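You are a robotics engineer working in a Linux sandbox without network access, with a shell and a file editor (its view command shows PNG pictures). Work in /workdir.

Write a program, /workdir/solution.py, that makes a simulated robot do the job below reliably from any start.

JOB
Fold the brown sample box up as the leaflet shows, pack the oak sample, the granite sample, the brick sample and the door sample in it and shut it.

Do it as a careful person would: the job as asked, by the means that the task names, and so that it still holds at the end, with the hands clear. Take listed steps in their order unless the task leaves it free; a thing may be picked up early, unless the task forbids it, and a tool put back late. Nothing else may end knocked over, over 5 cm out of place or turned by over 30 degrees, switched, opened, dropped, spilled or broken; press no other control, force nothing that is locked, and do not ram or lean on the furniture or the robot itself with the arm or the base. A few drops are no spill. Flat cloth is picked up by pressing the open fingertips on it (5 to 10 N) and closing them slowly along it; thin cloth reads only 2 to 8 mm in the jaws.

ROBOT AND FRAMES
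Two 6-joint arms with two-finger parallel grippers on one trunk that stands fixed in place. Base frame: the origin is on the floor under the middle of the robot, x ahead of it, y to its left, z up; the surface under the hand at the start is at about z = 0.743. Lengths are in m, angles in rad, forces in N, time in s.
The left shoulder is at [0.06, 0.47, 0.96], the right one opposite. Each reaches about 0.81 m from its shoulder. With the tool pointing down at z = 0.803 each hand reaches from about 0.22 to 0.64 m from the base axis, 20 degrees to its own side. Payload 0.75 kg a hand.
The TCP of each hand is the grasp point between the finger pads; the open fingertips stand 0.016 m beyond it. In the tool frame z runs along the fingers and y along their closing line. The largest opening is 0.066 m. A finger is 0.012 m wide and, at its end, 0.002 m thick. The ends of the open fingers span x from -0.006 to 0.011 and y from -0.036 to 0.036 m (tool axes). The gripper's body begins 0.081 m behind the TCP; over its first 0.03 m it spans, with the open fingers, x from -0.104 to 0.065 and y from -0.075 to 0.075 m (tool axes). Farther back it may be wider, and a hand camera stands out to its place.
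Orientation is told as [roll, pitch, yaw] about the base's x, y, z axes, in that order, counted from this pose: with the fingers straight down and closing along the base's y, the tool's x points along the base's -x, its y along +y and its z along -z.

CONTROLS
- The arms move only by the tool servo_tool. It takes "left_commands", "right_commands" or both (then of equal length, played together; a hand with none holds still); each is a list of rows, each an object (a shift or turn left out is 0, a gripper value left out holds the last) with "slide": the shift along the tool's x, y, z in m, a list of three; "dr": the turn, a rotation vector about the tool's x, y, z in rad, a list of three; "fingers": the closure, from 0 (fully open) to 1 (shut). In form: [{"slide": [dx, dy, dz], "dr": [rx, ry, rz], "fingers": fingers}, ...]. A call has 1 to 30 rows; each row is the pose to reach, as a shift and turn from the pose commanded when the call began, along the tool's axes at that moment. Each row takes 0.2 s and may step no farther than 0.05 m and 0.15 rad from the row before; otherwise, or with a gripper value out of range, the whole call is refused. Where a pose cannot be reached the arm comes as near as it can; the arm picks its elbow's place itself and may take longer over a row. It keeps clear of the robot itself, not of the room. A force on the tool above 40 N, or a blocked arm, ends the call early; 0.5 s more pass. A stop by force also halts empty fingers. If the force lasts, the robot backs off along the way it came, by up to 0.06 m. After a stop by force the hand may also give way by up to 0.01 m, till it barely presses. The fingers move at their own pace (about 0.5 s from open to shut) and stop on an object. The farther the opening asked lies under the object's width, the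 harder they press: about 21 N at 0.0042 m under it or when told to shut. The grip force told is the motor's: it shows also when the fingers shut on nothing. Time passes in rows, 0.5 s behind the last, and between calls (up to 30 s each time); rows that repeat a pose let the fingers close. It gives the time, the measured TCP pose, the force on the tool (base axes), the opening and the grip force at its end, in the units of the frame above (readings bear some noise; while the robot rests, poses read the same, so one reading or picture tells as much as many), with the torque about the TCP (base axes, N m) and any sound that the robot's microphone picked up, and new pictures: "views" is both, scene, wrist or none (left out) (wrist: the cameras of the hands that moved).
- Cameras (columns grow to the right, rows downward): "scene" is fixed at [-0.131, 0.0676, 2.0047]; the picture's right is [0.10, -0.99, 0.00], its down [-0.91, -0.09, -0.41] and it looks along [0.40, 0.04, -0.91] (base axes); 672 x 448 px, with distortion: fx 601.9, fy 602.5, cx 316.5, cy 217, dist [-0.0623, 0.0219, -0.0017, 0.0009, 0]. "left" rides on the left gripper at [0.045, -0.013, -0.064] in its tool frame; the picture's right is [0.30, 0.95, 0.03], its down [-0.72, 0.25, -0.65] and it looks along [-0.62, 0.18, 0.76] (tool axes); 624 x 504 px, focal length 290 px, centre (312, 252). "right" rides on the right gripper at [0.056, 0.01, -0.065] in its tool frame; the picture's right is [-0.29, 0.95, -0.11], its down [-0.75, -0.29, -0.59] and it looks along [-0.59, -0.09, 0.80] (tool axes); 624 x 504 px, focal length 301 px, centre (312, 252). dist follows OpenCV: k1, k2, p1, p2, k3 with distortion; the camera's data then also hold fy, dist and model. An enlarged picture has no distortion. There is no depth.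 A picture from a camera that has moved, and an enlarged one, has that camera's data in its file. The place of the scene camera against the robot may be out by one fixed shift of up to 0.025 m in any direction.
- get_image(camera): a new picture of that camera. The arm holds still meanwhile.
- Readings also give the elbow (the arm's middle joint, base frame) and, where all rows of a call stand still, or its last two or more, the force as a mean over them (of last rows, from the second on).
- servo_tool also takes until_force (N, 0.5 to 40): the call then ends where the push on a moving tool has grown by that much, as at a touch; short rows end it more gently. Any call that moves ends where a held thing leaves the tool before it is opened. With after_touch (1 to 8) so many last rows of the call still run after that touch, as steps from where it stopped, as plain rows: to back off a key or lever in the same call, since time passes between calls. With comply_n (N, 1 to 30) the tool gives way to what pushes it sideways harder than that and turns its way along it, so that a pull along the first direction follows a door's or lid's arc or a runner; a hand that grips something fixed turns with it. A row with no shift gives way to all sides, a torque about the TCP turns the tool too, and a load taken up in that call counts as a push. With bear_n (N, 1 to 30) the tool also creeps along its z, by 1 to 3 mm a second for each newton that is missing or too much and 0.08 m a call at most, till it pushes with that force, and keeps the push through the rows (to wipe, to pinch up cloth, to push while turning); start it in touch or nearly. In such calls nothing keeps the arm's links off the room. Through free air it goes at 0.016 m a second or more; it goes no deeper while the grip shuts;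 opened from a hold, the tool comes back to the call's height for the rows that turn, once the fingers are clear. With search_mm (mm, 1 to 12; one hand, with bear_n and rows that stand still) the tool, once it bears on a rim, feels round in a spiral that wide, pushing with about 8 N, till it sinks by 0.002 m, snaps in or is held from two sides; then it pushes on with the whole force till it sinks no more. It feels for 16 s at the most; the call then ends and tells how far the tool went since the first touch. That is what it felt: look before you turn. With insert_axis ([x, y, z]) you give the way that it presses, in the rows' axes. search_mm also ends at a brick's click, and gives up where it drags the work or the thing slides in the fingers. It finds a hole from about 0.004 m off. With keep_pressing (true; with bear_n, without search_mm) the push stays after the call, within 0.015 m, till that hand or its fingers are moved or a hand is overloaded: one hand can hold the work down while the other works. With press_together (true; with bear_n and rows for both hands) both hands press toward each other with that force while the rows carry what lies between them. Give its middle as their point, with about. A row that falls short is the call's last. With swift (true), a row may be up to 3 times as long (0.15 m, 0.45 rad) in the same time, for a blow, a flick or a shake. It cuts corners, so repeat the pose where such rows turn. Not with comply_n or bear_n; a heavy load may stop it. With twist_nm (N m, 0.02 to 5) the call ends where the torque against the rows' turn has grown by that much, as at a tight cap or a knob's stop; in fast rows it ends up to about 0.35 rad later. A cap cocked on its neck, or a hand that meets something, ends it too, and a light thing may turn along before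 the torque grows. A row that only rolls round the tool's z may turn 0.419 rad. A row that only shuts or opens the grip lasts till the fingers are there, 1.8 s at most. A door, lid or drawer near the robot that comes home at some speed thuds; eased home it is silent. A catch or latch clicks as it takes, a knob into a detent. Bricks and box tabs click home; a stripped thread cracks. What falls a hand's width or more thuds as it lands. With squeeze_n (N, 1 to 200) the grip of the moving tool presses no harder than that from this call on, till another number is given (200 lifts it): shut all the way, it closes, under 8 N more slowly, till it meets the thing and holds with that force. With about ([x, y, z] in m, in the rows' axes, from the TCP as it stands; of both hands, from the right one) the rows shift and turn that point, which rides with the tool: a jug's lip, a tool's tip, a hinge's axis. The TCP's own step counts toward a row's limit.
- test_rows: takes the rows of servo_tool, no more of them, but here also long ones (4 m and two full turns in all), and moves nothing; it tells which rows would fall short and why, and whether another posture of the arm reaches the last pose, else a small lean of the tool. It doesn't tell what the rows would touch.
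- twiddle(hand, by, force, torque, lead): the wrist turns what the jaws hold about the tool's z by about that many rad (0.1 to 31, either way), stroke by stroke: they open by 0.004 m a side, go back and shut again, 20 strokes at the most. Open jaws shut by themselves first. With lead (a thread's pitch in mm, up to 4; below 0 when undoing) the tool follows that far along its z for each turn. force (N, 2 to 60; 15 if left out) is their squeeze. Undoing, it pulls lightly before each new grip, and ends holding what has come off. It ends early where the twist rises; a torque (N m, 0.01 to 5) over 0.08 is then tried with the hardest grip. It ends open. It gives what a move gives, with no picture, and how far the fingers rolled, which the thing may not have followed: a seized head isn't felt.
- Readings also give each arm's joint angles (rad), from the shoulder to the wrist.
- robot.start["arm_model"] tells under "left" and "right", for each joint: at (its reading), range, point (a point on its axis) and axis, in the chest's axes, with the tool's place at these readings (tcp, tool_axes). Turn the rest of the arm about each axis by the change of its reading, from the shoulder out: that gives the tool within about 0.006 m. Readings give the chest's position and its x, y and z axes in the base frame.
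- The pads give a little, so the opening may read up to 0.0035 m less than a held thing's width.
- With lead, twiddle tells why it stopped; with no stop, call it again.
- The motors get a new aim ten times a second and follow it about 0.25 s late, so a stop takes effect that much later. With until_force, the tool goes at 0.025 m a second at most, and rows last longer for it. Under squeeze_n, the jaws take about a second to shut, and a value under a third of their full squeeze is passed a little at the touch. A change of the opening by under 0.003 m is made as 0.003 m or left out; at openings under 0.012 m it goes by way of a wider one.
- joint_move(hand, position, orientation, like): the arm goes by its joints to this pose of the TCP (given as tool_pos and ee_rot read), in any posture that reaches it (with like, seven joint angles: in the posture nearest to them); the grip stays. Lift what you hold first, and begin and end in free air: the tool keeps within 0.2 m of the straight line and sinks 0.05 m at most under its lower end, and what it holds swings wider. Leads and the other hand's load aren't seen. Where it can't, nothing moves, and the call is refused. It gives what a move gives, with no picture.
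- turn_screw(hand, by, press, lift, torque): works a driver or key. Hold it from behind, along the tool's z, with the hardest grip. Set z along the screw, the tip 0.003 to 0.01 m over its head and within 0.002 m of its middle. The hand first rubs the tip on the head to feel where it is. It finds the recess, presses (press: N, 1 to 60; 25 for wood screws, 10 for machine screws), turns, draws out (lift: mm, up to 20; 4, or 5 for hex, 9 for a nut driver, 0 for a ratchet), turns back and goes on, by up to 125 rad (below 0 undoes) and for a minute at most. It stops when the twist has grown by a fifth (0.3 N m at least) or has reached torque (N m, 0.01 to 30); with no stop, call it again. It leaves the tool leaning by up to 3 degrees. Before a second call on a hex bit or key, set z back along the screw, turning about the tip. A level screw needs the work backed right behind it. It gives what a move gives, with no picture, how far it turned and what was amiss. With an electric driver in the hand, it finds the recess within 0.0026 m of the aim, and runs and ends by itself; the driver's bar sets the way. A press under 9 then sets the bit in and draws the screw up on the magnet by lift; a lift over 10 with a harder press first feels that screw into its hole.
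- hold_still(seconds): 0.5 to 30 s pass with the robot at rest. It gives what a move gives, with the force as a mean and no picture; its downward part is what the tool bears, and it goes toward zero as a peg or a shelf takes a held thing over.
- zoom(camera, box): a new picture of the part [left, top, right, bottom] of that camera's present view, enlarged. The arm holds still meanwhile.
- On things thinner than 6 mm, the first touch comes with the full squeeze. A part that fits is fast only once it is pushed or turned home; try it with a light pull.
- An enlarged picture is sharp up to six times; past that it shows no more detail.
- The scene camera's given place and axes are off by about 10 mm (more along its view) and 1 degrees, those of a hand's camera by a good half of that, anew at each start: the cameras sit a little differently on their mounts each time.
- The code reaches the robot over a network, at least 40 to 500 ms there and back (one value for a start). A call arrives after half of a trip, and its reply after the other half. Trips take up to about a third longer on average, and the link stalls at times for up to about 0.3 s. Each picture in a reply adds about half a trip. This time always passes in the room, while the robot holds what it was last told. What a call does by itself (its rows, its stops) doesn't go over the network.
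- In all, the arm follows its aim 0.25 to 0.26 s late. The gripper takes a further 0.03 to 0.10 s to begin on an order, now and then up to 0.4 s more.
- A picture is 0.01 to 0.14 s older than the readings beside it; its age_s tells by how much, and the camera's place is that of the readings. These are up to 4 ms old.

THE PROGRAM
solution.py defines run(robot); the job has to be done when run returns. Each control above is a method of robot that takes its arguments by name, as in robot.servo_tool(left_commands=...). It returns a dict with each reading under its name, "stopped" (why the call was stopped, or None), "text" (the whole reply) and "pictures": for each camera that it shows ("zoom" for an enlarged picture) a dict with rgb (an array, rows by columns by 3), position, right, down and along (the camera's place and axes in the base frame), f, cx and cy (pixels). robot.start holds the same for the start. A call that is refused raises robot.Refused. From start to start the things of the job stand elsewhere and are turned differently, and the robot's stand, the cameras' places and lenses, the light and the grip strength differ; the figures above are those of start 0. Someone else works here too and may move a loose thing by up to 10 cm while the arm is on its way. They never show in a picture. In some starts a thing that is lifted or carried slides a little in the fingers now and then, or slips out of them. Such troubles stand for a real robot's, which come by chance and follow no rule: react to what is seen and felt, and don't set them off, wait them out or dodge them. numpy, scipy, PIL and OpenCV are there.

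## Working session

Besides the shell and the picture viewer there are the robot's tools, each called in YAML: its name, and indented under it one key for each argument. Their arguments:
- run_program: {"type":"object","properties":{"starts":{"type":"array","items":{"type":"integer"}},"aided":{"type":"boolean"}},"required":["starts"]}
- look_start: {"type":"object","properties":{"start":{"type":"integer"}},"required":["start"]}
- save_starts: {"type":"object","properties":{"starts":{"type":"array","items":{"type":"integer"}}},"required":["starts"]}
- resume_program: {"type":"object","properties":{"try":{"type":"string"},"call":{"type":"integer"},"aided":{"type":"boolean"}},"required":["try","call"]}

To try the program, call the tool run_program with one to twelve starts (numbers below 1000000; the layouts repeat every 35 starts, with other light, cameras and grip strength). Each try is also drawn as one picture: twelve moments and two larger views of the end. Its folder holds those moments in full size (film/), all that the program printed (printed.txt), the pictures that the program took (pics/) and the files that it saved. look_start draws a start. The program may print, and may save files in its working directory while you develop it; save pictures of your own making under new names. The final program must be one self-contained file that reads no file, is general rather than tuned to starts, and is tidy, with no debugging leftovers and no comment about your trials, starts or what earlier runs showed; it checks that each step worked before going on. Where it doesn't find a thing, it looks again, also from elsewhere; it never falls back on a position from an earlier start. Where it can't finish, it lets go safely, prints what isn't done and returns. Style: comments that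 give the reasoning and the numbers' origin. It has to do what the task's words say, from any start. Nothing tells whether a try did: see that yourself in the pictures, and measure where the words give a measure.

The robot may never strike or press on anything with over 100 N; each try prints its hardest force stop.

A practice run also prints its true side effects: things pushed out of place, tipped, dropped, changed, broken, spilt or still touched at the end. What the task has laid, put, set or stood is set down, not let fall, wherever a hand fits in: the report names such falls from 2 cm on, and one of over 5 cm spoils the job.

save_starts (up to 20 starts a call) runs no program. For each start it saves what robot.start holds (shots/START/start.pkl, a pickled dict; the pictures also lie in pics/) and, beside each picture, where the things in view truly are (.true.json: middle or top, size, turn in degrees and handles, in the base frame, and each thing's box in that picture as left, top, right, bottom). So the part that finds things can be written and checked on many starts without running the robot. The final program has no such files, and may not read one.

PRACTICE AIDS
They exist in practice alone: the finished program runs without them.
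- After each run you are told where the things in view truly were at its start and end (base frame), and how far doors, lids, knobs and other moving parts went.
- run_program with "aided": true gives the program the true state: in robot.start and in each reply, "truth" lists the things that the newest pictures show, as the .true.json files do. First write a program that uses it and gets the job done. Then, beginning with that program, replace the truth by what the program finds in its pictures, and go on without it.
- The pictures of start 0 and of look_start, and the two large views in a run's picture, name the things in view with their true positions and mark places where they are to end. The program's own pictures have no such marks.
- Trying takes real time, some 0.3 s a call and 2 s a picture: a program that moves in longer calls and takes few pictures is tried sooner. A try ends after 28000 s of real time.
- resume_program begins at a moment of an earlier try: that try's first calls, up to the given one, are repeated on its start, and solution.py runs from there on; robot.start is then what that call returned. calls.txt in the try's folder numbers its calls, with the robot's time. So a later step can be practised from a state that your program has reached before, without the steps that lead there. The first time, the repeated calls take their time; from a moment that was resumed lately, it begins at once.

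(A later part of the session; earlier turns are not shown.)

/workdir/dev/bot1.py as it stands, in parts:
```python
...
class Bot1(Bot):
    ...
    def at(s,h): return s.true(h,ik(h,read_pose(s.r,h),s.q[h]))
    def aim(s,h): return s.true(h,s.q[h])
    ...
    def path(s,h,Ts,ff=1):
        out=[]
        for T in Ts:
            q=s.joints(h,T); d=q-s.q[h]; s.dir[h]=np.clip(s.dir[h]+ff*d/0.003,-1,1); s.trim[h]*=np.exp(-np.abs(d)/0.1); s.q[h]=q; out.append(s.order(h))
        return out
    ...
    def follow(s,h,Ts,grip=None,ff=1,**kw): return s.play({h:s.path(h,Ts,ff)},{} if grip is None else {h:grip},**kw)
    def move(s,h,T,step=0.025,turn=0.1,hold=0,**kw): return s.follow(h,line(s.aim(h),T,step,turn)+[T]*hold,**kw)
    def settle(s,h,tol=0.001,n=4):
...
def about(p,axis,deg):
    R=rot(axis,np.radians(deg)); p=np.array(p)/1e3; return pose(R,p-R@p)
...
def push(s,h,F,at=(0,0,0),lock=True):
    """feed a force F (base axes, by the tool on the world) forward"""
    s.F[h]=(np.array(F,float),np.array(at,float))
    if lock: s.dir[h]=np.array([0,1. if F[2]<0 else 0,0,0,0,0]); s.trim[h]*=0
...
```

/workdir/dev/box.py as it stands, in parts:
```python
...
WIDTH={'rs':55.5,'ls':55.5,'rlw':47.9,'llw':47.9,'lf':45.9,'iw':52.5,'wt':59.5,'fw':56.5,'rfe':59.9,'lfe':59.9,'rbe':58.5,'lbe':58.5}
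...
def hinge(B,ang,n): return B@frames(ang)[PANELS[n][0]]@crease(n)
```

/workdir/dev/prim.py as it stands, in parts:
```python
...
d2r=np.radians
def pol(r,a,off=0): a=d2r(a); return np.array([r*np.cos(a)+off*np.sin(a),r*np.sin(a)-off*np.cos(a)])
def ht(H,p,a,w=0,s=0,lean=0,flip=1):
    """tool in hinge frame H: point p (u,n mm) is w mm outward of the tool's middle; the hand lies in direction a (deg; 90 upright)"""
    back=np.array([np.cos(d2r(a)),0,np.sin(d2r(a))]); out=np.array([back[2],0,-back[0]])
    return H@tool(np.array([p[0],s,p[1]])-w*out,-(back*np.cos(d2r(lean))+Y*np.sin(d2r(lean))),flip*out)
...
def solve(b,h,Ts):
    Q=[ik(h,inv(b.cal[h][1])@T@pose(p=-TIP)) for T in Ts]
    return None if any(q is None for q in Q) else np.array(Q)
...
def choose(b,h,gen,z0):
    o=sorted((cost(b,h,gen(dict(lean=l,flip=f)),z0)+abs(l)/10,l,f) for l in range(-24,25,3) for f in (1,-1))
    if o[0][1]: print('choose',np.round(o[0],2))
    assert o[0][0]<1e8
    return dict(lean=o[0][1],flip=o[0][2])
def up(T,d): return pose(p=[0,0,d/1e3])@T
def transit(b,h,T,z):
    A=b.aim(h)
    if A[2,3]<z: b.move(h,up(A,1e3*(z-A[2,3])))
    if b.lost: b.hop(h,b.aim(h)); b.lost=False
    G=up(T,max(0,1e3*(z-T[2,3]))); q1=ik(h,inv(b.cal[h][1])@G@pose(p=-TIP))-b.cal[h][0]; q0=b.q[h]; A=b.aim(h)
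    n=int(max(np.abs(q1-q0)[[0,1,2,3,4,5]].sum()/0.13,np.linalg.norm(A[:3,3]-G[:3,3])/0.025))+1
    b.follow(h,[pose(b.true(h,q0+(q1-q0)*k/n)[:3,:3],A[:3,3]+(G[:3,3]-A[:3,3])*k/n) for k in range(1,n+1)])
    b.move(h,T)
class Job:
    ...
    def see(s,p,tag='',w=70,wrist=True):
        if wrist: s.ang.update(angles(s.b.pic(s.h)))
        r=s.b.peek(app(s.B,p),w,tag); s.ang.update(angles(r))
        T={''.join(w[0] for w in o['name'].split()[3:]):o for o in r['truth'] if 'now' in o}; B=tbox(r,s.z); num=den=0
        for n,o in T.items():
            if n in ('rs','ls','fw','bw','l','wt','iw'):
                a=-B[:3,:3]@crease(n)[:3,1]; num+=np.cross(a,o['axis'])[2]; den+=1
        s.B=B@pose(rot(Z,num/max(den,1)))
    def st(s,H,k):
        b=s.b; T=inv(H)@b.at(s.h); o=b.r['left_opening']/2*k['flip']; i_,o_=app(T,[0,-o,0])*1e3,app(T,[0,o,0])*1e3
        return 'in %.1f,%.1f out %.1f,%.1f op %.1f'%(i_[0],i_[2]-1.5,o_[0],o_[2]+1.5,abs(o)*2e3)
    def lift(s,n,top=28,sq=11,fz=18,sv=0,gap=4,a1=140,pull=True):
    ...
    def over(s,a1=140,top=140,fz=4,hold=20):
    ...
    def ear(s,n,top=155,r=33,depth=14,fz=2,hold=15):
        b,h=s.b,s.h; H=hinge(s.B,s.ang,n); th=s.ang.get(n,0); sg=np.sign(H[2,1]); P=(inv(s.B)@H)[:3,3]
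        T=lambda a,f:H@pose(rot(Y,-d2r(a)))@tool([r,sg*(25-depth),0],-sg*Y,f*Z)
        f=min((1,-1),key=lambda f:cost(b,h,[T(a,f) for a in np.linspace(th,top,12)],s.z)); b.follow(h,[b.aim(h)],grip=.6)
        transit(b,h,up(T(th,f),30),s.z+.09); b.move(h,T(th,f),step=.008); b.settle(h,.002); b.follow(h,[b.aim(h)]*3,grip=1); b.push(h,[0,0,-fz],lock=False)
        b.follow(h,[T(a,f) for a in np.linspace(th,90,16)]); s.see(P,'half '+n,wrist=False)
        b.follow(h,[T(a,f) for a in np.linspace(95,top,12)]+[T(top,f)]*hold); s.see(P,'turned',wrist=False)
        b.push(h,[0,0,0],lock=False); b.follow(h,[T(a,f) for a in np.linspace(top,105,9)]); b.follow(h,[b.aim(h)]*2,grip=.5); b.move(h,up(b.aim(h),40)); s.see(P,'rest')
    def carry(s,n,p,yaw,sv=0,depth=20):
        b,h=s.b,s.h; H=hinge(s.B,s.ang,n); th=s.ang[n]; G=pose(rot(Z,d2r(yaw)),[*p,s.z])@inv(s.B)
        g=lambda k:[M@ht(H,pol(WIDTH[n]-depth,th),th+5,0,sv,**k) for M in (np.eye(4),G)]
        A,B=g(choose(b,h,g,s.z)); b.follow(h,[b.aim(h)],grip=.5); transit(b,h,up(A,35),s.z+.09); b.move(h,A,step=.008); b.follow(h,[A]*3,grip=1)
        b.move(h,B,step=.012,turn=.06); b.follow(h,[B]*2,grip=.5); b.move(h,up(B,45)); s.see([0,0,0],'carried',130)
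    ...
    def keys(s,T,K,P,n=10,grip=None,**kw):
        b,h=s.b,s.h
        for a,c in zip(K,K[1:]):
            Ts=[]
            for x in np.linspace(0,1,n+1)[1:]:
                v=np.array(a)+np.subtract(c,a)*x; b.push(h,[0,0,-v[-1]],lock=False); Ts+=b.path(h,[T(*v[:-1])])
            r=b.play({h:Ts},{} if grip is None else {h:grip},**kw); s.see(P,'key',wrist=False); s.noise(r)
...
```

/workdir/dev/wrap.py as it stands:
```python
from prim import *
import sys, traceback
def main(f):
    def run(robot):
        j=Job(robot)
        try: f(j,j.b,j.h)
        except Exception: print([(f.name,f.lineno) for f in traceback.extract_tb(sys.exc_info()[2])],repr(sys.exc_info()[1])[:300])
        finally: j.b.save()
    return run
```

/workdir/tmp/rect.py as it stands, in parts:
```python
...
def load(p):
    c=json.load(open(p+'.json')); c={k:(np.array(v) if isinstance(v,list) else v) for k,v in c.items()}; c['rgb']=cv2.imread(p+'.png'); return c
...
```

resume_program:
  try: "044_start11"
  call: 254
  aided: true

```text
start 11: the program ran to its end; ended at 420 s after 20 calls; force stops 0; side effects: sample box front is still touched; picture: runs/045_start11/film.png
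truly, at the start (base frame, m): brown sample box middle [0.407, 0.134, 0.733], turned 0.0 degrees; oak sample middle [0.626, -0.083, 0.742], turned 39.0 degrees; brown sample box inside top [0.407, 0.135, 0.734], turned 0.0 degrees; granite sample middle [0.425, -0.229, 0.742], turned -29.0 degrees; brick sample middle [0.386, -0.139, 0.741], turned -52.0 degrees; door sample middle [0.524, -0.229, 0.74], turned -112.0 degrees; brown sample box back wall middle [0.406, 0.243, 0.733], turned to -0.0 degrees (shut 90.0, open 0.0); brown sample box left side middle [0.282, 0.133, 0.733], turned to 0.0 degrees (shut 90.0, open 0.0); brown sample box left back ear middle [0.282, 0.241, 0.733], turned to 0.0 degrees (shut 90.0, open 0.0); brown sample box front wall middle [0.407, 0.024, 0.733], turned to -0.0 degrees (shut 90.0, open 0.0); brown sample box right side middle [0.531, 0.134, 0.733], turned to 0.0 degrees (shut 90.0, open 0.0); brown sample box right back ear middle [0.53, 0.241, 0.733], turned to 0.0 degrees (shut 90.0, open 0.0); brown sample box wall top middle [0.407, -0.007, 0.733], turned to -0.0 degrees (shut 90.0, open 0.0); brown sample box left front ear middle [0.283, 0.026, 0.733], turned to -0.0 degrees (shut 90.0, open 0.0); brown sample box lid middle [0.406, 0.347, 0.733], turned to 0.0 degrees (shut 90.0, open 0.0); brown sample box right front ear middle [0.531, 0.026, 0.733], turned to -0.0 degrees (shut 90.0, open 0.0)
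truly, at the end (base frame, m): brown sample box middle [0.401, 0.377, 0.733], turned 1.0 degrees; oak sample middle [0.626, -0.083, 0.742], turned 39.0 degrees; brown sample box inside top [0.4, 0.379, 0.734], turned 1.0 degrees; granite sample middle [0.425, -0.229, 0.742], turned -29.0 degrees; brick sample middle [0.386, -0.139, 0.741], turned -52.0 degrees; door sample middle [0.524, -0.229, 0.74], turned -112.0 degrees; brown sample box inner wall middle [0.402, 0.303, 0.762], turned to 100.3 degrees (shut 90.0, open 0.0); brown sample box front wall middle [0.402, 0.296, 0.76], turned to 89.6 degrees (shut 90.0, open 0.0); brown sample box wall top middle [0.402, 0.299, 0.788], turned to 78.8 degrees (shut 90.0, open 0.0); brown sample box right front ear middle [0.469, 0.3, 0.761], turned to 89.6 degrees (shut 90.0, open 0.0); brown sample box left side middle [0.303, 0.376, 0.76], turned to 88.8 degrees (shut 90.0, open 0.0); brown sample box right side middle [0.498, 0.379, 0.76], turned to 88.8 degrees (shut 90.0, open 0.0); brown sample box back wall middle [0.399, 0.487, 0.733], turned to -0.0 degrees (shut 90.0, open 0.0); brown sample box right back ear middle [0.497, 0.486, 0.76], turned to -1.2 degrees (shut 90.0, open 0.0); brown sample box left back ear middle [0.298, 0.483, 0.76], turned to -8.2 degrees (shut 90.0, open 0.0); brown sample box lid middle [0.398, 0.591, 0.733], turned to 0.0 degrees (shut 90.0, open 0.0)
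truly, parts that move: brown sample box back wall turns from 90 (shut) to 0 (open) degrees: -0 at the start, -1.6 to 0.8 on the way, -0 at the end; brown sample box left side turns from 90 (shut) to 0 (open) degrees: 0 at the start, 0 to 89.9 on the way, 88.8 at the end; brown sample box left back ear turns from 90 (shut) to 0 (open) degrees: 0 at the start, -8.2 to 0 on the way, -8.2 at the end; brown sample box front wall turns from 90 (shut) to 0 (open) degrees: -0 at the start, -0 to 90.5 on the way, 89.6 at the end; brown sample box right side turns from 90 (shut) to 0 (open) degrees: 0 at the start, 0 to 89.8 on the way, 88.8 at the end; brown sample box right back ear turns from 90 (shut) to 0 (open) degrees: 0 at the start, -1.2 to 0 on the way, -1.2 at the end; brown sample box wall top turns from 90 (shut) to 0 (open) degrees: -0 at the start, -0 to 95 on the way, 78.8 at the end; brown sample box left front ear turns from 90 (shut) to 0 (open) degrees: -0 at the start, -0 to 90 on the way, 89.6 at the end
2 start 399 376 733 y0.0 t0 fw=90 iw=111 lbe=-8 lfe=90 ls=89 rfe=90 rs=88 wt=69 F4,-2,-2 o8.1 g29
in -7.0,14.9 out 1.1,17.9 op 8.1
4 in -6.6,13.9 out 1.8,16.9 op 8.4 400 376 733 y1.0 t0 F-5,2,4 o8.4 g14
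6 in -7.0,13.9 out 1.7,16.9 op 8.7 400 376 733 y1.0 t0 F-4,2,3 o8.7 g8
8 in -7.4,13.5 out 2.6,18.0 op 10.1 400 376 733 y1.0 t0 iw=104 wt=77 F1,-2,-0 o10.1 g8
10 in -7.2,13.0 out 0.9,16.1 op 8.1 401 377 733 y1.0 t0 iw=106 wt=74 F-4,2,2 o8.1 g33
12 in -7.5,14.3 out 1.7,18.6 op 9.3 400 377 734 y1.0 t1 iw=102 wt=79 F4,-2,3 o9.3 g33
14 in -7.5,11.5 out 2.0,15.9 op 9.6 400 377 733 y1.0 t0 F-7,2,25 o9.6 g34
['heard: click, click']
16 in -7.4,8.2 out 4.3,13.3 op 11.9 401 377 733 y1.0 t0 F-4,0,16 o11.9 g16
17  401 377 733 y1.0 t0 F-4,0,16 o11.9 g16
19 open 401 377 733 y1.0 t0 F1,0,1 o15.9 g0
20  401 377 733 y1.0 t0 F1,0,1 o15.9 g0
```

```bash
cd /workdir && cat > solution.py <<'EOF'
import sys; sys.path.insert(0,'/workdir/dev')
from wrap import *
@main
def run(s,b,h):
        b.push(h,[0,0,0]); b.follow(h,[up(b.aim(h),5)]*3,grip=.4); b.move(h,up(b.aim(h),90)); s.see([0,0,0])
        s.ear('lbe'); s.ear('rbe'); s.carry('ls',(.39,.25),0)
        s.lift('rlw'); s.over(140,172)
        s.lift('lf'); s.over(140,180)
EOF
```

```text
(no output)
```

resume_program:
  try: "045_start11"
  call: 274
  aided: true

```text
start 11: the program ran to its end; ended at 553 s after 77 calls; force stops 0; side effects: sample box lid is still touched; picture: runs/046_start11/film.png
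truly, at the start (base frame, m): brown sample box middle [0.407, 0.134, 0.733], turned 0.0 degrees; oak sample middle [0.626, -0.083, 0.742], turned 39.0 degrees; brown sample box inside top [0.407, 0.135, 0.734], turned 0.0 degrees; granite sample middle [0.425, -0.229, 0.742], turned -29.0 degrees; brick sample middle [0.386, -0.139, 0.741], turned -52.0 degrees; door sample middle [0.524, -0.229, 0.74], turned -112.0 degrees; brown sample box back wall middle [0.406, 0.243, 0.733], turned to -0.0 degrees (shut 90.0, open 0.0); brown sample box left side middle [0.282, 0.133, 0.733], turned to 0.0 degrees (shut 90.0, open 0.0); brown sample box left back ear middle [0.282, 0.241, 0.733], turned to 0.0 degrees (shut 90.0, open 0.0); brown sample box front wall middle [0.407, 0.024, 0.733], turned to -0.0 degrees (shut 90.0, open 0.0); brown sample box right side middle [0.531, 0.134, 0.733], turned to 0.0 degrees (shut 90.0, open 0.0); brown sample box right back ear middle [0.53, 0.241, 0.733], turned to 0.0 degrees (shut 90.0, open 0.0); brown sample box wall top middle [0.407, -0.007, 0.733], turned to -0.0 degrees (shut 90.0, open 0.0); brown sample box left front ear middle [0.283, 0.026, 0.733], turned to -0.0 degrees (shut 90.0, open 0.0); brown sample box lid middle [0.406, 0.347, 0.733], turned to 0.0 degrees (shut 90.0, open 0.0); brown sample box right front ear middle [0.531, 0.026, 0.733], turned to -0.0 degrees (shut 90.0, open 0.0)
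truly, at the end (base frame, m): brown sample box middle [0.4, 0.247, 0.733], turned 3.0 degrees; oak sample middle [0.626, -0.083, 0.742], turned 39.0 degrees; brown sample box inside top [0.4, 0.249, 0.734], turned 3.0 degrees; granite sample middle [0.425, -0.229, 0.742], turned -29.0 degrees; brick sample middle [0.386, -0.139, 0.741], turned -52.0 degrees; door sample middle [0.524, -0.229, 0.74], turned -112.0 degrees; brown sample box right lid wing middle [0.503, 0.469, 0.735], turned to 5.9 degrees (shut 90.0, open 0.0); brown sample box lid middle [0.39, 0.46, 0.733], turned to 0.0 degrees (shut 90.0, open 0.0); brown sample box lid flap middle [0.385, 0.559, 0.733], turned to 0.5 degrees (shut 90.0, open 0.0); brown sample box right back ear middle [0.476, 0.354, 0.76], turned to 32.6 degrees (shut 90.0, open 0.0); brown sample box back wall middle [0.395, 0.356, 0.733], turned to -0.0 degrees (shut 90.0, open 0.0); brown sample box left lid wing middle [0.299, 0.459, 0.754], turned to 92.3 degrees (shut 90.0, open 0.0); brown sample box left back ear middle [0.324, 0.338, 0.76], turned to 56.0 degrees (shut 90.0, open 0.0); brown sample box right side middle [0.497, 0.251, 0.76], turned to 89.0 degrees (shut 90.0, open 0.0); brown sample box left side middle [0.304, 0.242, 0.76], turned to 91.4 degrees (shut 90.0, open 0.0); brown sample box right front ear middle [0.471, 0.172, 0.761], turned to 89.6 degrees (shut 90.0, open 0.0)
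truly, parts that move: brown sample box back wall turns from 90 (shut) to 0 (open) degrees: -0 at the start, -1.3 to 0.8 on the way, -0 at the end; brown sample box left side turns from 90 (shut) to 0 (open) degrees: 0 at the start, 0 to 91.4 on the way, 91.4 at the end; brown sample box left back ear turns from 90 (shut) to 0 (open) degrees: 0 at the start, -8.4 to 107.6 on the way, 56 at the end; brown sample box front wall turns from 90 (shut) to 0 (open) degrees: -0 at the start, -0 to 90.5 on the way, 89.6 at the end; brown sample box right side turns from 90 (shut) to 0 (open) degrees: 0 at the start, 0 to 89 on the way, 89 at the end; brown sample box right back ear turns from 90 (shut) to 0 (open) degrees: 0 at the start, -1.2 to 76.6 on the way, 32.6 at the end; brown sample box wall top turns from 90 (shut) to 0 (open) degrees: -0 at the start, -0 to 79.4 on the way, 78.8 at the end; brown sample box left front ear turns from 90 (shut) to 0 (open) degrees: -0 at the start, -0 to 90 on the way, 89.6 at the end
2 start 401 377 733 y1.0 t0 fw=90 iw=100 lbe=-8 lfe=90 ls=89 rfe=90 rs=89 wt=79 F1,-1,2 o15.9 g0
6  401 377 733 y1.0 t0 F-0,-0,-3 o40.0 g0
16 half lbe 316 333 734 y-45.0 t1 lbe=45 llw=87 F-3,0,2 o2.0 g18
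18 turned 314 334 734 y-47.0 t1 lbe=108 F4,-0,-3 o2.3 g17
23 rest 309 332 733 y-49.0 t0 lbe=56 F-0,1,-2 o33.1 g0
32 half rbe 377 198 734 y26.0 t1 rbe=15 F4,-2,-4 o2.0 g17
34 turned 385 193 734 y29.0 t1 llw=92 rbe=77 F-4,2,1 o2.0 g17
39 rest 387 193 733 y30.0 t0 rbe=32 F0,0,-3 o33.1 g0
50 carried 394 251 733 y1.0 t0 ls=91 F0,-0,-4 o33.3 g0
choose [ 1.35 12.   -1.  ]
24 | in -6.7,2.3 out 52.4,1.2 op 59.2 | in 5.5,0.9 out 48.9,1.3 op 43.5 | in -2.9,0.8 out 49.0,1.1 op 51.9 | in -2.8,1.1 out 46.3,9.0 op 49.3 | in -0.8,1.0 out 40.4,2.6 op 41.2 | in 12.2,1.9 out 12.2,4.9 op 0.0
75 rest 400 247 733 y3.0 t0 rlw=6 F4,1,-3 o6.1 g0
[('run', 6), ('run', 7), ('lift', 77), ('follow', 40), ('play', 35), ('call', 68), ('_answer', 54)] Refused('-1.219321206207686 is not a number from 0 to 1')
```

```bash
cd /workdir && grep -h "ear(\|lift(\|over(" runs/0{19,20,21,22,23,24}*/solution.py; cut -c1-60,150-260 runs/023*/printed.txt | head -12; grep -n "" runs/046*/calls.txt | sed -n '280p;324p'
```

```text
        j.lift('llw'); j.over(top=175)
        j.lift('ls'); j.over(top=165)
        j.lift('rs'); j.over()
        j.lift('llw'); j.over(top=175)
        j.lift('ls'); j.over(top=165)
        j.lift('rs'); j.over()
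        j.ear('rfe'); j.ear('lfe',fz=6)
        j.ear('rfe'); j.ear('lfe',fz=6)
        j.lift('iw'); j.wall(); j.roll()
2 206.8 start [0.411, 0.193, 0.733] -3.0 0 {'rs': 80.2, 'ls'
13 219.5 carried [0.393, 0.303, 0.733] 1.0 0 {'rs': 80.2, 'l
23 239.1 half rfe [0.396, 0.308, 0.733] -2.0 0 {'rfe': 86.9,
25 245.4 turned [0.397, 0.309, 0.733] -2.0 0 {'rfe': 152.0, 
30 250.3 rest [0.398, 0.308, 0.733] -2.0 0 {'rfe': 86.6, 'rs
40 268.5 half lfe [0.394, 0.312, 0.733] -1.0 0 {'lfe': 88.8,
42 274.7 turned [0.394, 0.312, 0.733] -1.0 0 {'lfe': 153.1, 
47 279.6 rest [0.396, 0.312, 0.733] 0.0 0 {'lfe': 87.3, 'ls'
280:280 423.5 s zoom
324:324 497.5 s zoom
```

```bash
cd /workdir && cat > solution.py <<'EOF'
import sys; sys.path.insert(0,'/workdir/dev')
from wrap import *
@main
def run(s,b,h):
        b.push(h,[0,0,0]); b.follow(h,[up(b.aim(h),5)]*3,grip=.4,squeeze_n=200); b.move(h,up(b.aim(h),90)); s.see([0,0,0])
        s.ear('lbe',fz=14); s.ear('rbe',fz=14); s.carry('ls',(.39,.25),0)
        s.lift('rlw',fz=26); s.over(140,172)
        s.lift('lf',fz=26); s.over(140,180)
EOF
```

```text
(no output)
```

resume_program:
  try: "045_start11"
  call: 274
  aided: true

```text
start 11: the program ran to its end; ended at 546 s after 73 calls; force stops 0; side effects: sample box lid is still touched; picture: runs/047_start11/film.png
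truly, at the start (base frame, m): brown sample box middle [0.407, 0.134, 0.733], turned 0.0 degrees; oak sample middle [0.626, -0.083, 0.742], turned 39.0 degrees; brown sample box inside top [0.407, 0.135, 0.734], turned 0.0 degrees; granite sample middle [0.425, -0.229, 0.742], turned -29.0 degrees; brick sample middle [0.386, -0.139, 0.741], turned -52.0 degrees; door sample middle [0.524, -0.229, 0.74], turned -112.0 degrees; brown sample box back wall middle [0.406, 0.243, 0.733], turned to -0.0 degrees (shut 90.0, open 0.0); brown sample box left side middle [0.282, 0.133, 0.733], turned to 0.0 degrees (shut 90.0, open 0.0); brown sample box left back ear middle [0.282, 0.241, 0.733], turned to 0.0 degrees (shut 90.0, open 0.0); brown sample box front wall middle [0.407, 0.024, 0.733], turned to -0.0 degrees (shut 90.0, open 0.0); brown sample box right side middle [0.531, 0.134, 0.733], turned to 0.0 degrees (shut 90.0, open 0.0); brown sample box right back ear middle [0.53, 0.241, 0.733], turned to 0.0 degrees (shut 90.0, open 0.0); brown sample box wall top middle [0.407, -0.007, 0.733], turned to -0.0 degrees (shut 90.0, open 0.0); brown sample box left front ear middle [0.283, 0.026, 0.733], turned to -0.0 degrees (shut 90.0, open 0.0); brown sample box lid middle [0.406, 0.347, 0.733], turned to 0.0 degrees (shut 90.0, open 0.0); brown sample box right front ear middle [0.531, 0.026, 0.733], turned to -0.0 degrees (shut 90.0, open 0.0)
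truly, at the end (base frame, m): brown sample box middle [0.398, 0.241, 0.733], turned 3.0 degrees; oak sample middle [0.626, -0.083, 0.742], turned 39.0 degrees; brown sample box inside top [0.398, 0.242, 0.734], turned 3.0 degrees; granite sample middle [0.425, -0.229, 0.742], turned -29.0 degrees; brick sample middle [0.386, -0.139, 0.741], turned -52.0 degrees; door sample middle [0.524, -0.229, 0.74], turned -112.0 degrees; brown sample box right lid wing middle [0.5, 0.463, 0.735], turned to 5.3 degrees (shut 90.0, open 0.0); brown sample box lid middle [0.387, 0.454, 0.733], turned to 0.0 degrees (shut 90.0, open 0.0); brown sample box lid flap middle [0.382, 0.553, 0.733], turned to 0.5 degrees (shut 90.0, open 0.0); brown sample box back wall middle [0.392, 0.35, 0.733], turned to -0.0 degrees (shut 90.0, open 0.0); brown sample box right back ear middle [0.461, 0.324, 0.76], turned to 87.5 degrees (shut 90.0, open 0.0); brown sample box left lid wing middle [0.294, 0.452, 0.754], turned to 86.7 degrees (shut 90.0, open 0.0); brown sample box left back ear middle [0.324, 0.329, 0.759], turned to 63.2 degrees (shut 90.0, open 0.0); brown sample box right side middle [0.494, 0.246, 0.76], turned to 89.6 degrees (shut 90.0, open 0.0); brown sample box left side middle [0.302, 0.236, 0.76], turned to 91.4 degrees (shut 90.0, open 0.0); brown sample box inner wall middle [0.402, 0.166, 0.762], turned to 100.3 degrees (shut 90.0, open 0.0)
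truly, parts that move: brown sample box back wall turns from 90 (shut) to 0 (open) degrees: -0 at the start, -1.3 to 0.5 on the way, -0 at the end; brown sample box left side turns from 90 (shut) to 0 (open) degrees: 0 at the start, 0 to 91.4 on the way, 91.4 at the end; brown sample box left back ear turns from 90 (shut) to 0 (open) degrees: 0 at the start, -8.3 to 139.3 on the way, 63.2 at the end; brown sample box front wall turns from 90 (shut) to 0 (open) degrees: -0 at the start, -0 to 89.6 on the way, 89.6 at the end; brown sample box right side turns from 90 (shut) to 0 (open) degrees: 0 at the start, 0 to 89.9 on the way, 89.6 at the end; brown sample box right back ear turns from 90 (shut) to 0 (open) degrees: 0 at the start, -1.2 to 153.5 on the way, 87.5 at the end; brown sample box wall top turns from 90 (shut) to 0 (open) degrees: -0 at the start, -0 to 78.8 on the way, 78.8 at the end; brown sample box left front ear turns from 90 (shut) to 0 (open) degrees: -0 at the start, -0 to 89.6 on the way, 89.6 at the end
2 start 401 377 733 y1.0 t0 fw=90 iw=100 lbe=-8 lfe=90 ls=89 rfe=90 rs=89 wt=79 F1,-1,2 o15.9 g0
6  401 377 733 y1.0 t0 F0,1,-2 o40.0 g0
16 half lbe 372 354 733 y-15.0 t0 lbe=74 llw=87 F-0,-1,8 o1.7 g33
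18 turned 371 356 733 y-16.0 t0 lbe=139 ls=91 F3,0,3 o2.0 g33
23 rest 301 332 733 y-53.0 t0 lbe=63 F-0,-1,-3 o32.8 g0
32 half rbe 300 331 733 y-52.0 t0 rbe=90 F6,-2,5 o1.7 g33
34 turned 300 331 733 y-52.0 t0 rbe=154 F-5,4,10 o2.0 g33
39 rest 302 321 733 y-49.0 t0 rbe=88 F0,-0,-3 o32.8 g0
50 carried 391 248 733 y0.0 t0 F-0,0,-3 o32.8 g0
choose [ 1.36 12.   -1.  ]
24 | in -7.7,1.6 out 50.7,0.4 op 58.6 | in 5.5,0.4 out 50.1,0.9 op 44.7 | in -1.2,0.3 out 50.3,0.7 op 51.6 | in -3.5,0.7 out 46.5,8.2 op 50.2 | in 1.7,0.6 out 41.0,2.4 op 39.4 | in 10.6,1.1 out 10.6,4.1 op 0.0
71 rest 398 241 733 y3.0 t0 rlw=5 F4,-0,-3 o6.1 g0
[('run', 6), ('run', 7), ('lift', 77), ('follow', 40), ('play', 35), ('call', 68), ('_answer', 54)] Refused('-1.4532639023953426 is not a number from 0 to 1')
```

```bash
cd /workdir && cat > tmp/l.py <<'EOF'
import sys,pickle,glob; import numpy as np
L=pickle.load(open(sorted(glob.glob('runs/%s*/log.pkl'%sys.argv[1]))[-1],'rb'))
for k in range(int(sys.argv[2]),min(len(L),int(sys.argv[3]))):
    e=L[k]
    if e['call']=='servo': print(k,e['t'],np.round(np.array(e['left_tool_pos'])*1e3,1),np.round((e['cmd']['left'][:3,3]-e['left_tool_pos'])*1e3),e['left_ft_force'],e['left_torque'],e['left_opening'],e['left_grasp_force'])
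EOF
python3 tmp/l.py 047 55 71; cat runs/021*/printed.txt | grep '|' | cut -c1-230
```

```text
55 506.2 [509.3 479.5 761. ] [-3.  2. -5.] [1.5, 0.0, 1.9] [0.01, 0.15, -0.04] 0.06 0.1
56 507.2 [506.  479.4 753.3] [-3.  2. -5.] [0.4, 0.1, 0.9] [0.03, 0.08, 0.01] 0.06 0.0
57 508.7 [505.1 479.6 748.4] [-14.  -0. -21.] [-4.2, 0.8, 25.9] [-0.02, -0.46, 0.0] 0.0586 0.1
58 510.3 [511.2 479.8 748.1] [-16.  -0. -21.] [1.5, -0.5, 20.7] [-0.08, -0.14, -0.04] 0.0447 9.1
59 512.3 [507.2 479.7 748.3] [-20.  -1. -22.] [4.6, 0.8, 25.2] [0.07, -0.6, -0.12] 0.0534 0.0
60 519.0 [507.8 479.9 748. ] [-16.  -0. -21.] [3.9, 0.2, 23.2] [-0.01, -0.06, -0.05] 0.0516 9.3
61 524.6 [502.4 481.5 752.4] [-13.  -0. -20.] [-2.5, 0.3, 22.7] [-0.02, 0.39, 0.03] 0.0502 12.0
62 526.2 [503.8 481.3 753.1] [-0.  0. -3.] [-2.7, 0.5, 3.9] [0.01, -0.06, 0.03] 0.0406 2.2
63 527.8 [504.7 481.4 753.3] [-3.  0. -3.] [2.2, 0.3, 5.4] [-0.05, 0.27, 0.0] 0.0481 0.1
64 529.8 [508.  483.6 751.7] [-1.  2. -4.] [-3.5, -0.5, 5.6] [0.13, 0.0, -0.05] 0.0481 0.0
65 532.0 [506.8 483.9 750.1] [ -7.   3. -20.] [-11.6, 0.2, 34.9] [0.01, 0.82, -0.05] 0.0394 9.1
66 538.7 [482.8 497.3 749.6] [ -3.  -0. -10.] [-10.7, -1.2, 20.1] [0.07, 0.01, 0.07] 0.0 16.0
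67 539.7 [491.  492.  751.1] [ -5.  -3. -14.] [-11.7, -0.1, 25.3] [0.0, 0.02, 0.1] 0.0 15.8
68 540.8 [495.3 490.5 752.9] [6. 1. 2.] [-2.8, 0.5, 0.6] [-0.08, 0.12, -0.07] 0.0 16.2
69 542.4 [485.5 490.6 752.8] [-6.  1. -4.] [5.9, 0.8, 4.4] [-0.07, 0.03, -0.08] 0.0052 0.2
70 543.4 [483.2 488.9 768.4] [2. 3. 5.] [3.8, -0.3, -3.3] [0.09, -0.06, 0.08] 0.0061 0.0
28 | in -3.9,0.9 out 55.4,0.4 op 59.4 | in -3.3,1.0 out 46.8,0.2 op 50.2 | in -1.5,2.0 out 43.4,23.8 op 48.7 | in -2.1,0.9 out 42.5,1.7 op 44.7 | in -2.1,1.4 out 39.9,15.7 op 43.5
28 | in -4.1,0.3 out 61.3,-0.1 op 65.5 | in -3.2,0.4 out 54.6,-0.3 op 58.0 | in -3.3,0.5 out 53.8,8.6 op 57.4 | in -3.3,0.4 out 53.7,0.7 op 57.1 | in 0.9,0.3 out 50.8,17.6 op 51.9
28 | in -6.6,1.4 out 58.0,0.6 op 64.7 | in 8.7,0.1 out 57.6,0.5 op 49.0 | in -3.1,0.4 out 57.4,0.8 op 60.6 | in -1.3,0.5 out 56.0,10.3 op 57.7 | in 0.8,0.1 out 53.9,2.0 op 53.1 | in 0.9,1.2 out 50.2,19.5 op 51.6
```

```bash
cd /workdir && cat >> dev/prim.py <<'EOF'
    def cop(s,f):
        b,h=s.b,s.h; T=b.at(h); F=np.array(b.r[h+'_ft_force']); M=np.array(b.r[h+'_torque'])-np.cross(T[:3,2]*.016,F); y=T[:3,1]*f
        return M@np.cross(y,Z)/max(F[2],12)/(b.r[h+'_opening']/2)
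    def lift2(s,n,top=45,sq=15,fz=24,sv=0,gap=4.5,a1=140):
        b,h=s.b,s.h; H=hinge(s.B,s.ang,n); W=WIDTH[n]; P=(inv(s.B)@H)[:3,3]; op=min(66,W+14); t=np.degrees(-3/op)-1; ax=-H[:3,1]
        def T(t,k,w=op,a=op-W-gap):
            p=app(H,[-a/1e3,sv/1e3,.0015])*1e3; return about(p,ax,t)@ht(H,(-a,1.5),90,-w/2,sv,**k)
        g=lambda k:[T(x,k) for x in np.linspace(t,top,8)]
        k=choose(b,h,g,s.z); f=k['flip']; b.follow(h,[b.aim(h)],grip=1-op/66,squeeze_n=sq)
        transit(b,h,up(T(t,k),20),s.z+.09); b.move(h,up(T(t,k),7),step=.005); b.settle(h,.0015)
        b.push(h,[0,0,-fz]); b.follow(h,[T(t,k)],ff=0,vmax=.007); log=[]
        for i in range(8):
            c=s.cop(f); log.append('t%.1f c%.2f'%(t,c))
            if c<-.35: break
            t+=.6+.6*(c+.35); b.follow(h,[T(t,k)],ff=0)
        log.append(s.st(H,k)); b.push(h,-fz*Z-4*H[:3,0]); w=op-gap; G=1-(W-3)/66
        b.follow(h,[T(t,k,x) for x in (op-1,op-3,w,w,w)],grip=G,ff=0); log.append(s.st(H,k)); w=b.r[h+'_opening']*1e3
        b.follow(h,[T(x,k,w,op-W-gap+x/15) for x in np.linspace(t,top,12)]+[T(top,k,w,op-W-gap+3)]*8,ff=0); log.append(s.st(H,k)); print(*log,sep=' | '); s.see(P,'top',wrist=False)
        b.follow(h,[b.aim(h)]*2,grip=max(0,1-(b.r[h+'_opening']*1e3+6)/66)); b.push(h,[0,0,0]); b.follow(h,[b.aim(h),up(b.aim(h),10),up(b.aim(h),30)],vmax=.015); s.see(P,'rest',wrist=False)
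    def pull(s,n,sv=0,a1=140):
        b,h=s.b,s.h; H=hinge(s.B,s.ang,n); W=WIDTH[n]; P=(inv(s.B)@H)[:3,3]; th=s.ang[n]; assert th>12
        depth=min(14,W*np.sin(d2r(th))); aa=np.linspace(th,90,20); ws=3+depth/np.tan(d2r(aa))
        g=lambda k:[ht(H,pol(W,a,1.5)-[0,depth],90,w/2,sv,**k) for a,w in zip(aa,ws)]
        k=choose(b,h,lambda k:g(k)[::6]+[ht(H,pol(W-10,a),a,0,sv,**k) for a in np.linspace(90,a1,12)],s.z); Ts=g(k)
        b.follow(h,[b.aim(h)],grip=max(0,1-(ws[0]+12)/66),squeeze_n=200); transit(b,h,up(Ts[0],22),s.z+.04); b.settle(h,.0015)
        b.move(h,Ts[0],step=.005); b.follow(h,Ts[:1]*3+Ts+Ts[-1:]*2,grip=list(1-np.r_[ws[0]+8,ws[0]+2,ws[0],ws-3]/66)); print(s.st(H,k)); s.see(P,'pulled',wrist=False)
        s.held=H,k,W-depth,P,sv
EOF
cat > solution.py <<'EOF'
import sys; sys.path.insert(0,'/workdir/dev')
from wrap import *
@main
def run(s,b,h):
        s.ear('lbe',fz=18); s.see([0,0,0],'',130)
        s.lift2('rlw'); s.pull('rlw'); s.over(140,172)
        s.lift2('lf'); s.pull('lf'); s.over(140,180)
EOF
python3 - <<'EOF'
s=open('/workdir/dev/prim.py').read()
s=s.replace("b.push(h,[0,0,0],lock=False); b.follow(h,[T(a,f) for a in np.linspace(top,105,9)]); b.follow(h,[b.aim(h)]*2,grip=.5)","b.follow(h,[T(a,f) for a in np.linspace(top,92,9)]); b.push(h,[0,0,0],lock=False); b.follow(h,[b.aim(h)]*2); b.follow(h,[b.aim(h)]*2,grip=.5)")
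open('/workdir/dev/prim.py','w').write(s)
EOF
```

```text
(no output)
```

resume_program:
  try: "047_start11"
  call: 324
  aided: true

```text
start 11: the program ran to its end; ended at 641 s after 85 calls; force stops 3, the hardest at 56 N; side effects: none; picture: runs/048_start11/film.png
truly, at the start (base frame, m): brown sample box middle [0.407, 0.134, 0.733], turned 0.0 degrees; oak sample middle [0.626, -0.083, 0.742], turned 39.0 degrees; brown sample box inside top [0.407, 0.135, 0.734], turned 0.0 degrees; granite sample middle [0.425, -0.229, 0.742], turned -29.0 degrees; brick sample middle [0.386, -0.139, 0.741], turned -52.0 degrees; door sample middle [0.524, -0.229, 0.74], turned -112.0 degrees; brown sample box back wall middle [0.406, 0.243, 0.733], turned to -0.0 degrees (shut 90.0, open 0.0); brown sample box left side middle [0.282, 0.133, 0.733], turned to 0.0 degrees (shut 90.0, open 0.0); brown sample box left back ear middle [0.282, 0.241, 0.733], turned to 0.0 degrees (shut 90.0, open 0.0); brown sample box front wall middle [0.407, 0.024, 0.733], turned to -0.0 degrees (shut 90.0, open 0.0); brown sample box right side middle [0.531, 0.134, 0.733], turned to 0.0 degrees (shut 90.0, open 0.0); brown sample box right back ear middle [0.53, 0.241, 0.733], turned to 0.0 degrees (shut 90.0, open 0.0); brown sample box wall top middle [0.407, -0.007, 0.733], turned to -0.0 degrees (shut 90.0, open 0.0); brown sample box left front ear middle [0.283, 0.026, 0.733], turned to -0.0 degrees (shut 90.0, open 0.0); brown sample box lid middle [0.406, 0.347, 0.733], turned to 0.0 degrees (shut 90.0, open 0.0); brown sample box right front ear middle [0.531, 0.026, 0.733], turned to -0.0 degrees (shut 90.0, open 0.0)
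truly, at the end (base frame, m): brown sample box middle [0.404, 0.231, 0.733], turned 2.0 degrees; oak sample middle [0.626, -0.083, 0.742], turned 39.0 degrees; granite sample middle [0.425, -0.229, 0.742], turned -29.0 degrees; brick sample middle [0.386, -0.139, 0.741], turned -52.0 degrees; door sample middle [0.524, -0.229, 0.74], turned -112.0 degrees; brown sample box lid flap middle [0.394, 0.519, 0.756], turned to 94.1 degrees (shut 90.0, open 0.0); brown sample box lid middle [0.397, 0.444, 0.733], turned to 0.0 degrees (shut 90.0, open 0.0); brown sample box right lid wing middle [0.486, 0.451, 0.754], turned to 95.9 degrees (shut 90.0, open 0.0); brown sample box left lid wing middle [0.303, 0.445, 0.754], turned to 86.7 degrees (shut 90.0, open 0.0); brown sample box back wall middle [0.4, 0.341, 0.733], turned to -0.0 degrees (shut 90.0, open 0.0); brown sample box right back ear middle [0.468, 0.313, 0.76], turned to 87.1 degrees (shut 90.0, open 0.0); brown sample box left back ear middle [0.335, 0.309, 0.759], turned to 86.3 degrees (shut 90.0, open 0.0); brown sample box right side middle [0.5, 0.234, 0.76], turned to 89.6 degrees (shut 90.0, open 0.0); brown sample box inner wall middle [0.406, 0.157, 0.762], turned to 100.3 degrees (shut 90.0, open 0.0); brown sample box wall top middle [0.406, 0.153, 0.788], turned to 78.8 degrees (shut 90.0, open 0.0); brown sample box right front ear middle [0.474, 0.155, 0.76], turned to 89.6 degrees (shut 90.0, open 0.0)
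truly, parts that move: brown sample box back wall turns from 90 (shut) to 0 (open) degrees: -0 at the start, -1.3 to 0.5 on the way, -0 at the end; brown sample box left side turns from 90 (shut) to 0 (open) degrees: 0 at the start, 0 to 91.5 on the way, 91.4 at the end; brown sample box left back ear turns from 90 (shut) to 0 (open) degrees: 0 at the start, -8.3 to 149.4 on the way, 86.3 at the end; brown sample box front wall turns from 90 (shut) to 0 (open) degrees: -0 at the start, -0 to 89.6 on the way, 89.6 at the end; brown sample box right side turns from 90 (shut) to 0 (open) degrees: 0 at the start, 0 to 89.9 on the way, 89.6 at the end; brown sample box right back ear turns from 90 (shut) to 0 (open) degrees: 0 at the start, -1.2 to 153.5 on the way, 87.1 at the end; brown sample box wall top turns from 90 (shut) to 0 (open) degrees: -0 at the start, -0 to 78.8 on the way, 78.8 at the end; brown sample box left front ear turns from 90 (shut) to 0 (open) degrees: -0 at the start, -0 to 89.6 on the way, 89.6 at the end
3 start 391 248 733 y0.0 t0 fw=90 iw=100 lbe=63 lfe=90 ls=91 rbe=88 rfe=90 rs=90 wt=79 F0,0,-3 o32.8 g0
10 half lbe 391 249 733 y0.0 t0 lbe=89 llw=87 F-4,2,20 o1.7 g33
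12 turned 384 242 733 y-5.0 t0 lbe=149 F4,-2,12 o1.7 g33
18 rest 384 242 733 y-5.0 t0 lbe=87 F0,1,-4 o32.8 g0
20  384 242 733 y-5.0 t0 F0,1,-4 o32.8 g0
choose [ 1.03  9.   -1.  ]
t-3.8 c0.93 | t-2.4 c0.75 | t-1.1 c-1.31 | in -8.3,0.6 out 53.5,2.1 op 61.8 | in -8.3,0.7 out 48.5,2.0 op 56.8 | in -12.9,1.3 out 17.9,31.7 op 41.2
31 top 375 243 733 y-5.0 t0 rlw=16 F12,-2,27 o41.2 g0
34 rest 375 244 733 y-5.0 t0 F3,0,-4 o47.3 g0
choose [ 1.03  9.   -1.  ]
in 0.6,35.9 out 2.6,38.9 op 2.0
43 pulled 376 242 733 y-4.0 t0 rlw=89 F6,1,-0 o2.0 g33
45 turned 375 242 733 y-4.0 t0 rlw=141 F-0,1,11 o2.0 g33
48 pressed 375 242 733 y-4.0 t0 rlw=163 F-9,1,26 o11.9 g0
53 rest 394 230 733 y1.0 t0 rlw=96 F-1,0,-3 o39.7 g0
STOP 603.8 stopped in row 11 (left hand): the force on the tool passed its limit at 56 N (the readings are from after the stop); the commanded pose is now the measured one []
t-3.9 c0.93 | t-2.5 c-0.88 | in -9.0,0.5 out 50.2,0.6 op 59.2 | in -8.9,0.4 out 47.1,0.8 op 56.0 | in -8.5,2.0 out 38.0,32.1 op 53.9
64 top 395 231 733 y1.0 t0 lf=15 F-2,-0,10 o53.9 g0
STOP 605.2 stopped in row 3 (left hand): the force on the tool passed its limit at 47 N (the readings are from after the stop); the commanded pose is now the measured one []
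67 rest 396 231 733 y1.0 t0 F4,-1,-3 o56.0 g0
in -1.1,34.1 out 0.9,37.1 op 2.0
75 pulled 402 230 733 y2.0 t0 lf=89 F2,1,-2 o2.0 g33
77 turned 403 230 733 y2.0 t0 lf=142 F-7,0,12 o2.0 g33
STOP 634.5 stopped in row 22 (left hand): the force on the tool passed its limit at 44 N (the readings are from after the stop); the commanded pose is now the measured one []
80 pressed 403 230 733 y2.0 t0 lf=160 F-2,-1,9 o12.8 g0
85 rest 404 231 733 y2.0 t0 lf=94 F0,-0,-3 o40.0 g0
```

```bash
cd /workdir && python3 tmp/l.py 048 53 68; cat >> dev/prim.py <<'EOF'
    def back(s,top=94):
        b,h=s.b,s.h; H=hinge(s.B,s.ang,'fw'); C=hinge(s.B,s.ang,'bw'); P=[0,.08,.06]
        T=lambda t,k:about(C[:3,3]*1e3,C[:3,1],t)@ht(H,(-3.5,25),90,0,0,**k)
        k=choose(b,h,lambda k:[T(t,k) for t in np.linspace(0,top,10)],s.z); A=T(0,k); print(solve(b,h,[T(top,k)]))
        b.follow(h,[b.aim(h)],grip=.5,squeeze_n=200); transit(b,h,up(A,45),s.z+.09); b.move(h,A,step=.008); b.follow(h,[A]*3,grip=1)
        s.keys(lambda t:T(t,k),[(0,2),(45,3),(top,3),(top,3),(45,1),(0,0)],P,n=12); b.follow(h,[b.aim(h)]*2,grip=.5); b.move(h,up(b.aim(h),70)); s.see(P,'rest',130)
EOF
cat > solution.py <<'EOF'
import sys; sys.path.insert(0,'/workdir/dev')
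from wrap import *
@main
def run(s,b,h):
        s.back()
EOF
tail -1 runs/048*/calls.txt
```

```text
54 588.5 [472.9 473.8 824.1] [ 9.  1. 14.] [1.3, 0.5, -1.3] [-0.09, 0.1, -0.03] 0.0597 0.1
55 589.3 [472.7 473.4 837.9] [ 9.  1. 15.] [-0.5, 0.2, -3.4] [0.03, -0.13, 0.09] 0.0597 0.0
56 593.6 [388.4 542.3 836.1] [2. 2. 8.] [3.7, 1.2, -2.8] [0.03, -0.1, 0.06] 0.0597 0.1
57 595.0 [387.1 545.2 766.6] [2. 1. 1.] [1.5, 0.5, 2.4] [-0.04, 0.14, -0.05] 0.0597 0.1
58 596.2 [386.1 545.3 754.3] [3. 1. 0.] [-0.6, -0.2, 2.9] [-0.06, 0.16, -0.06] 0.0597 0.0
59 597.2 [389.9 545.3 753.1] [7. 2. 2.] [-3.3, -0.8, 1.9] [-0.07, 0.12, 0.01] 0.0597 0.1
60 598.7 [389.2 545.8 748.5] [-11.  -3. -13.] [-3.0, -0.1, 32.8] [0.86, 0.34, -0.02] 0.0592 0.1
61 599.5 [389.1 545.4 747.9] [-11.  -3. -11.] [0.5, 0.6, 35.2] [-0.93, -0.1, -0.09] 0.0592 0.1
62 601.1 [388.8 543.8 747.9] [-11. -15. -12.] [-1.0, 6.7, 34.8] [-0.81, -0.1, -0.08] 0.056 12.4
63 603.8 [380.3 526.8 757.3] [ -1. -31. -19.] [-1.9, -0.2, 10.2] [-0.03, 0.22, -0.03] 0.0539 0.0
65 605.2 [379.5 525.  759.6] [ -0. -29. -21.] [-0.1, -0.6, 8.2] [-0.03, 0.21, -0.04] 0.0592 0.1
66 606.4 [378.2 515.6 787.6] [-0.  1.  7.] [3.5, -0.9, -3.1] [-0.05, -0.06, -0.1] 0.056 0.0
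409 641.0 s zoom
```

resume_program:
  try: "048_start11"
  call: 409
  aided: true

```text
start 11: the program ran to its end; ended at 672 s after 22 calls; force stops 3, the hardest at 56 N; side effects: none; picture: runs/049_start11/film.png
truly, at the start (base frame, m): brown sample box middle [0.407, 0.134, 0.733], turned 0.0 degrees; oak sample middle [0.626, -0.083, 0.742], turned 39.0 degrees; brown sample box inside top [0.407, 0.135, 0.734], turned 0.0 degrees; granite sample middle [0.425, -0.229, 0.742], turned -29.0 degrees; brick sample middle [0.386, -0.139, 0.741], turned -52.0 degrees; door sample middle [0.524, -0.229, 0.74], turned -112.0 degrees; brown sample box back wall middle [0.406, 0.243, 0.733], turned to -0.0 degrees (shut 90.0, open 0.0); brown sample box left side middle [0.282, 0.133, 0.733], turned to 0.0 degrees (shut 90.0, open 0.0); brown sample box left back ear middle [0.282, 0.241, 0.733], turned to 0.0 degrees (shut 90.0, open 0.0); brown sample box front wall middle [0.407, 0.024, 0.733], turned to -0.0 degrees (shut 90.0, open 0.0); brown sample box right side middle [0.531, 0.134, 0.733], turned to 0.0 degrees (shut 90.0, open 0.0); brown sample box right back ear middle [0.53, 0.241, 0.733], turned to 0.0 degrees (shut 90.0, open 0.0); brown sample box wall top middle [0.407, -0.007, 0.733], turned to -0.0 degrees (shut 90.0, open 0.0); brown sample box left front ear middle [0.283, 0.026, 0.733], turned to -0.0 degrees (shut 90.0, open 0.0); brown sample box lid middle [0.406, 0.347, 0.733], turned to 0.0 degrees (shut 90.0, open 0.0); brown sample box right front ear middle [0.531, 0.026, 0.733], turned to -0.0 degrees (shut 90.0, open 0.0)
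truly, at the end (base frame, m): brown sample box middle [0.405, 0.231, 0.733], turned 2.0 degrees; oak sample middle [0.626, -0.083, 0.742], turned 39.0 degrees; brown sample box inside top [0.405, 0.233, 0.734], turned 2.0 degrees; granite sample middle [0.425, -0.229, 0.742], turned -29.0 degrees; brick sample middle [0.386, -0.139, 0.741], turned -52.0 degrees; door sample middle [0.524, -0.229, 0.74], turned -112.0 degrees; brown sample box wall top middle [0.408, 0.152, 0.788], turned to 77.8 degrees (shut 90.0, open 0.0); brown sample box inner wall middle [0.407, 0.156, 0.762], turned to 101.3 degrees (shut 90.0, open 0.0); brown sample box front wall middle [0.408, 0.149, 0.76], turned to 89.6 degrees (shut 90.0, open 0.0); brown sample box right front ear middle [0.475, 0.155, 0.76], turned to 89.6 degrees (shut 90.0, open 0.0); brown sample box left front ear middle [0.341, 0.15, 0.76], turned to 89.6 degrees (shut 90.0, open 0.0); brown sample box left side middle [0.309, 0.227, 0.76], turned to 91.2 degrees (shut 90.0, open 0.0); brown sample box right side middle [0.501, 0.234, 0.76], turned to 89.6 degrees (shut 90.0, open 0.0); brown sample box left back ear middle [0.335, 0.308, 0.76], turned to 87.5 degrees (shut 90.0, open 0.0); brown sample box right back ear middle [0.469, 0.313, 0.76], turned to 86.7 degrees (shut 90.0, open 0.0); brown sample box back wall middle [0.401, 0.335, 0.749], turned to 35.1 degrees (shut 90.0, open 0.0)
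truly, parts that move: brown sample box back wall turns from 90 (shut) to 0 (open) degrees: -0 at the start, -0.1 to 89.8 on the way, 35.1 at the end; brown sample box left side turns from 90 (shut) to 0 (open) degrees: 0 at the start, 0 to 91.5 on the way, 91.2 at the end; brown sample box left back ear turns from 90 (shut) to 0 (open) degrees: 0 at the start, 0 to 149.4 on the way, 87.5 at the end; brown sample box front wall turns from 90 (shut) to 0 (open) degrees: -0 at the start, -0 to 90.4 on the way, 89.6 at the end; brown sample box right side turns from 90 (shut) to 0 (open) degrees: 0 at the start, 0 to 89.6 on the way, 89.6 at the end; brown sample box right back ear turns from 90 (shut) to 0 (open) degrees: 0 at the start, 0 to 89.6 on the way, 86.7 at the end; brown sample box wall top turns from 90 (shut) to 0 (open) degrees: -0 at the start, -0 to 79 on the way, 77.8 at the end; brown sample box left front ear turns from 90 (shut) to 0 (open) degrees: -0 at the start, -0 to 89.6 on the way, 89.6 at the end
3 start 404 231 733 y2.0 t0 lbe=86 lf=94 llw=87 ls=91 rbe=87 rlw=96 rs=90 wt=79 F0,0,-3 o40.0 g0
[[ 0.2992  0.701   0.5135 -1.3568  1.7284  1.2109]]
10 key 404 262 791 y2.0 t40 bw=35 iw=101 l=5 rfe=90 F4,-1,-0 o8.7 g33
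12 key 402 326 814 y2.0 t90 bw=90 fw=90 l=-0 lbe=90 rbe=90 F-7,2,16 o8.7 g33
14 key 402 326 814 y2.0 t90 F-7,2,17 o8.7 g33
16 key 404 257 790 y2.0 t44 bw=44 lbe=88 rbe=87 F-1,0,-3 o8.4 g33
18 key 405 231 733 y2.0 t0 bw=35 F-4,3,2 o8.4 g33
22 rest 405 231 733 y2.0 t0 lfe=90 F0,-1,-3 o33.3 g0
```

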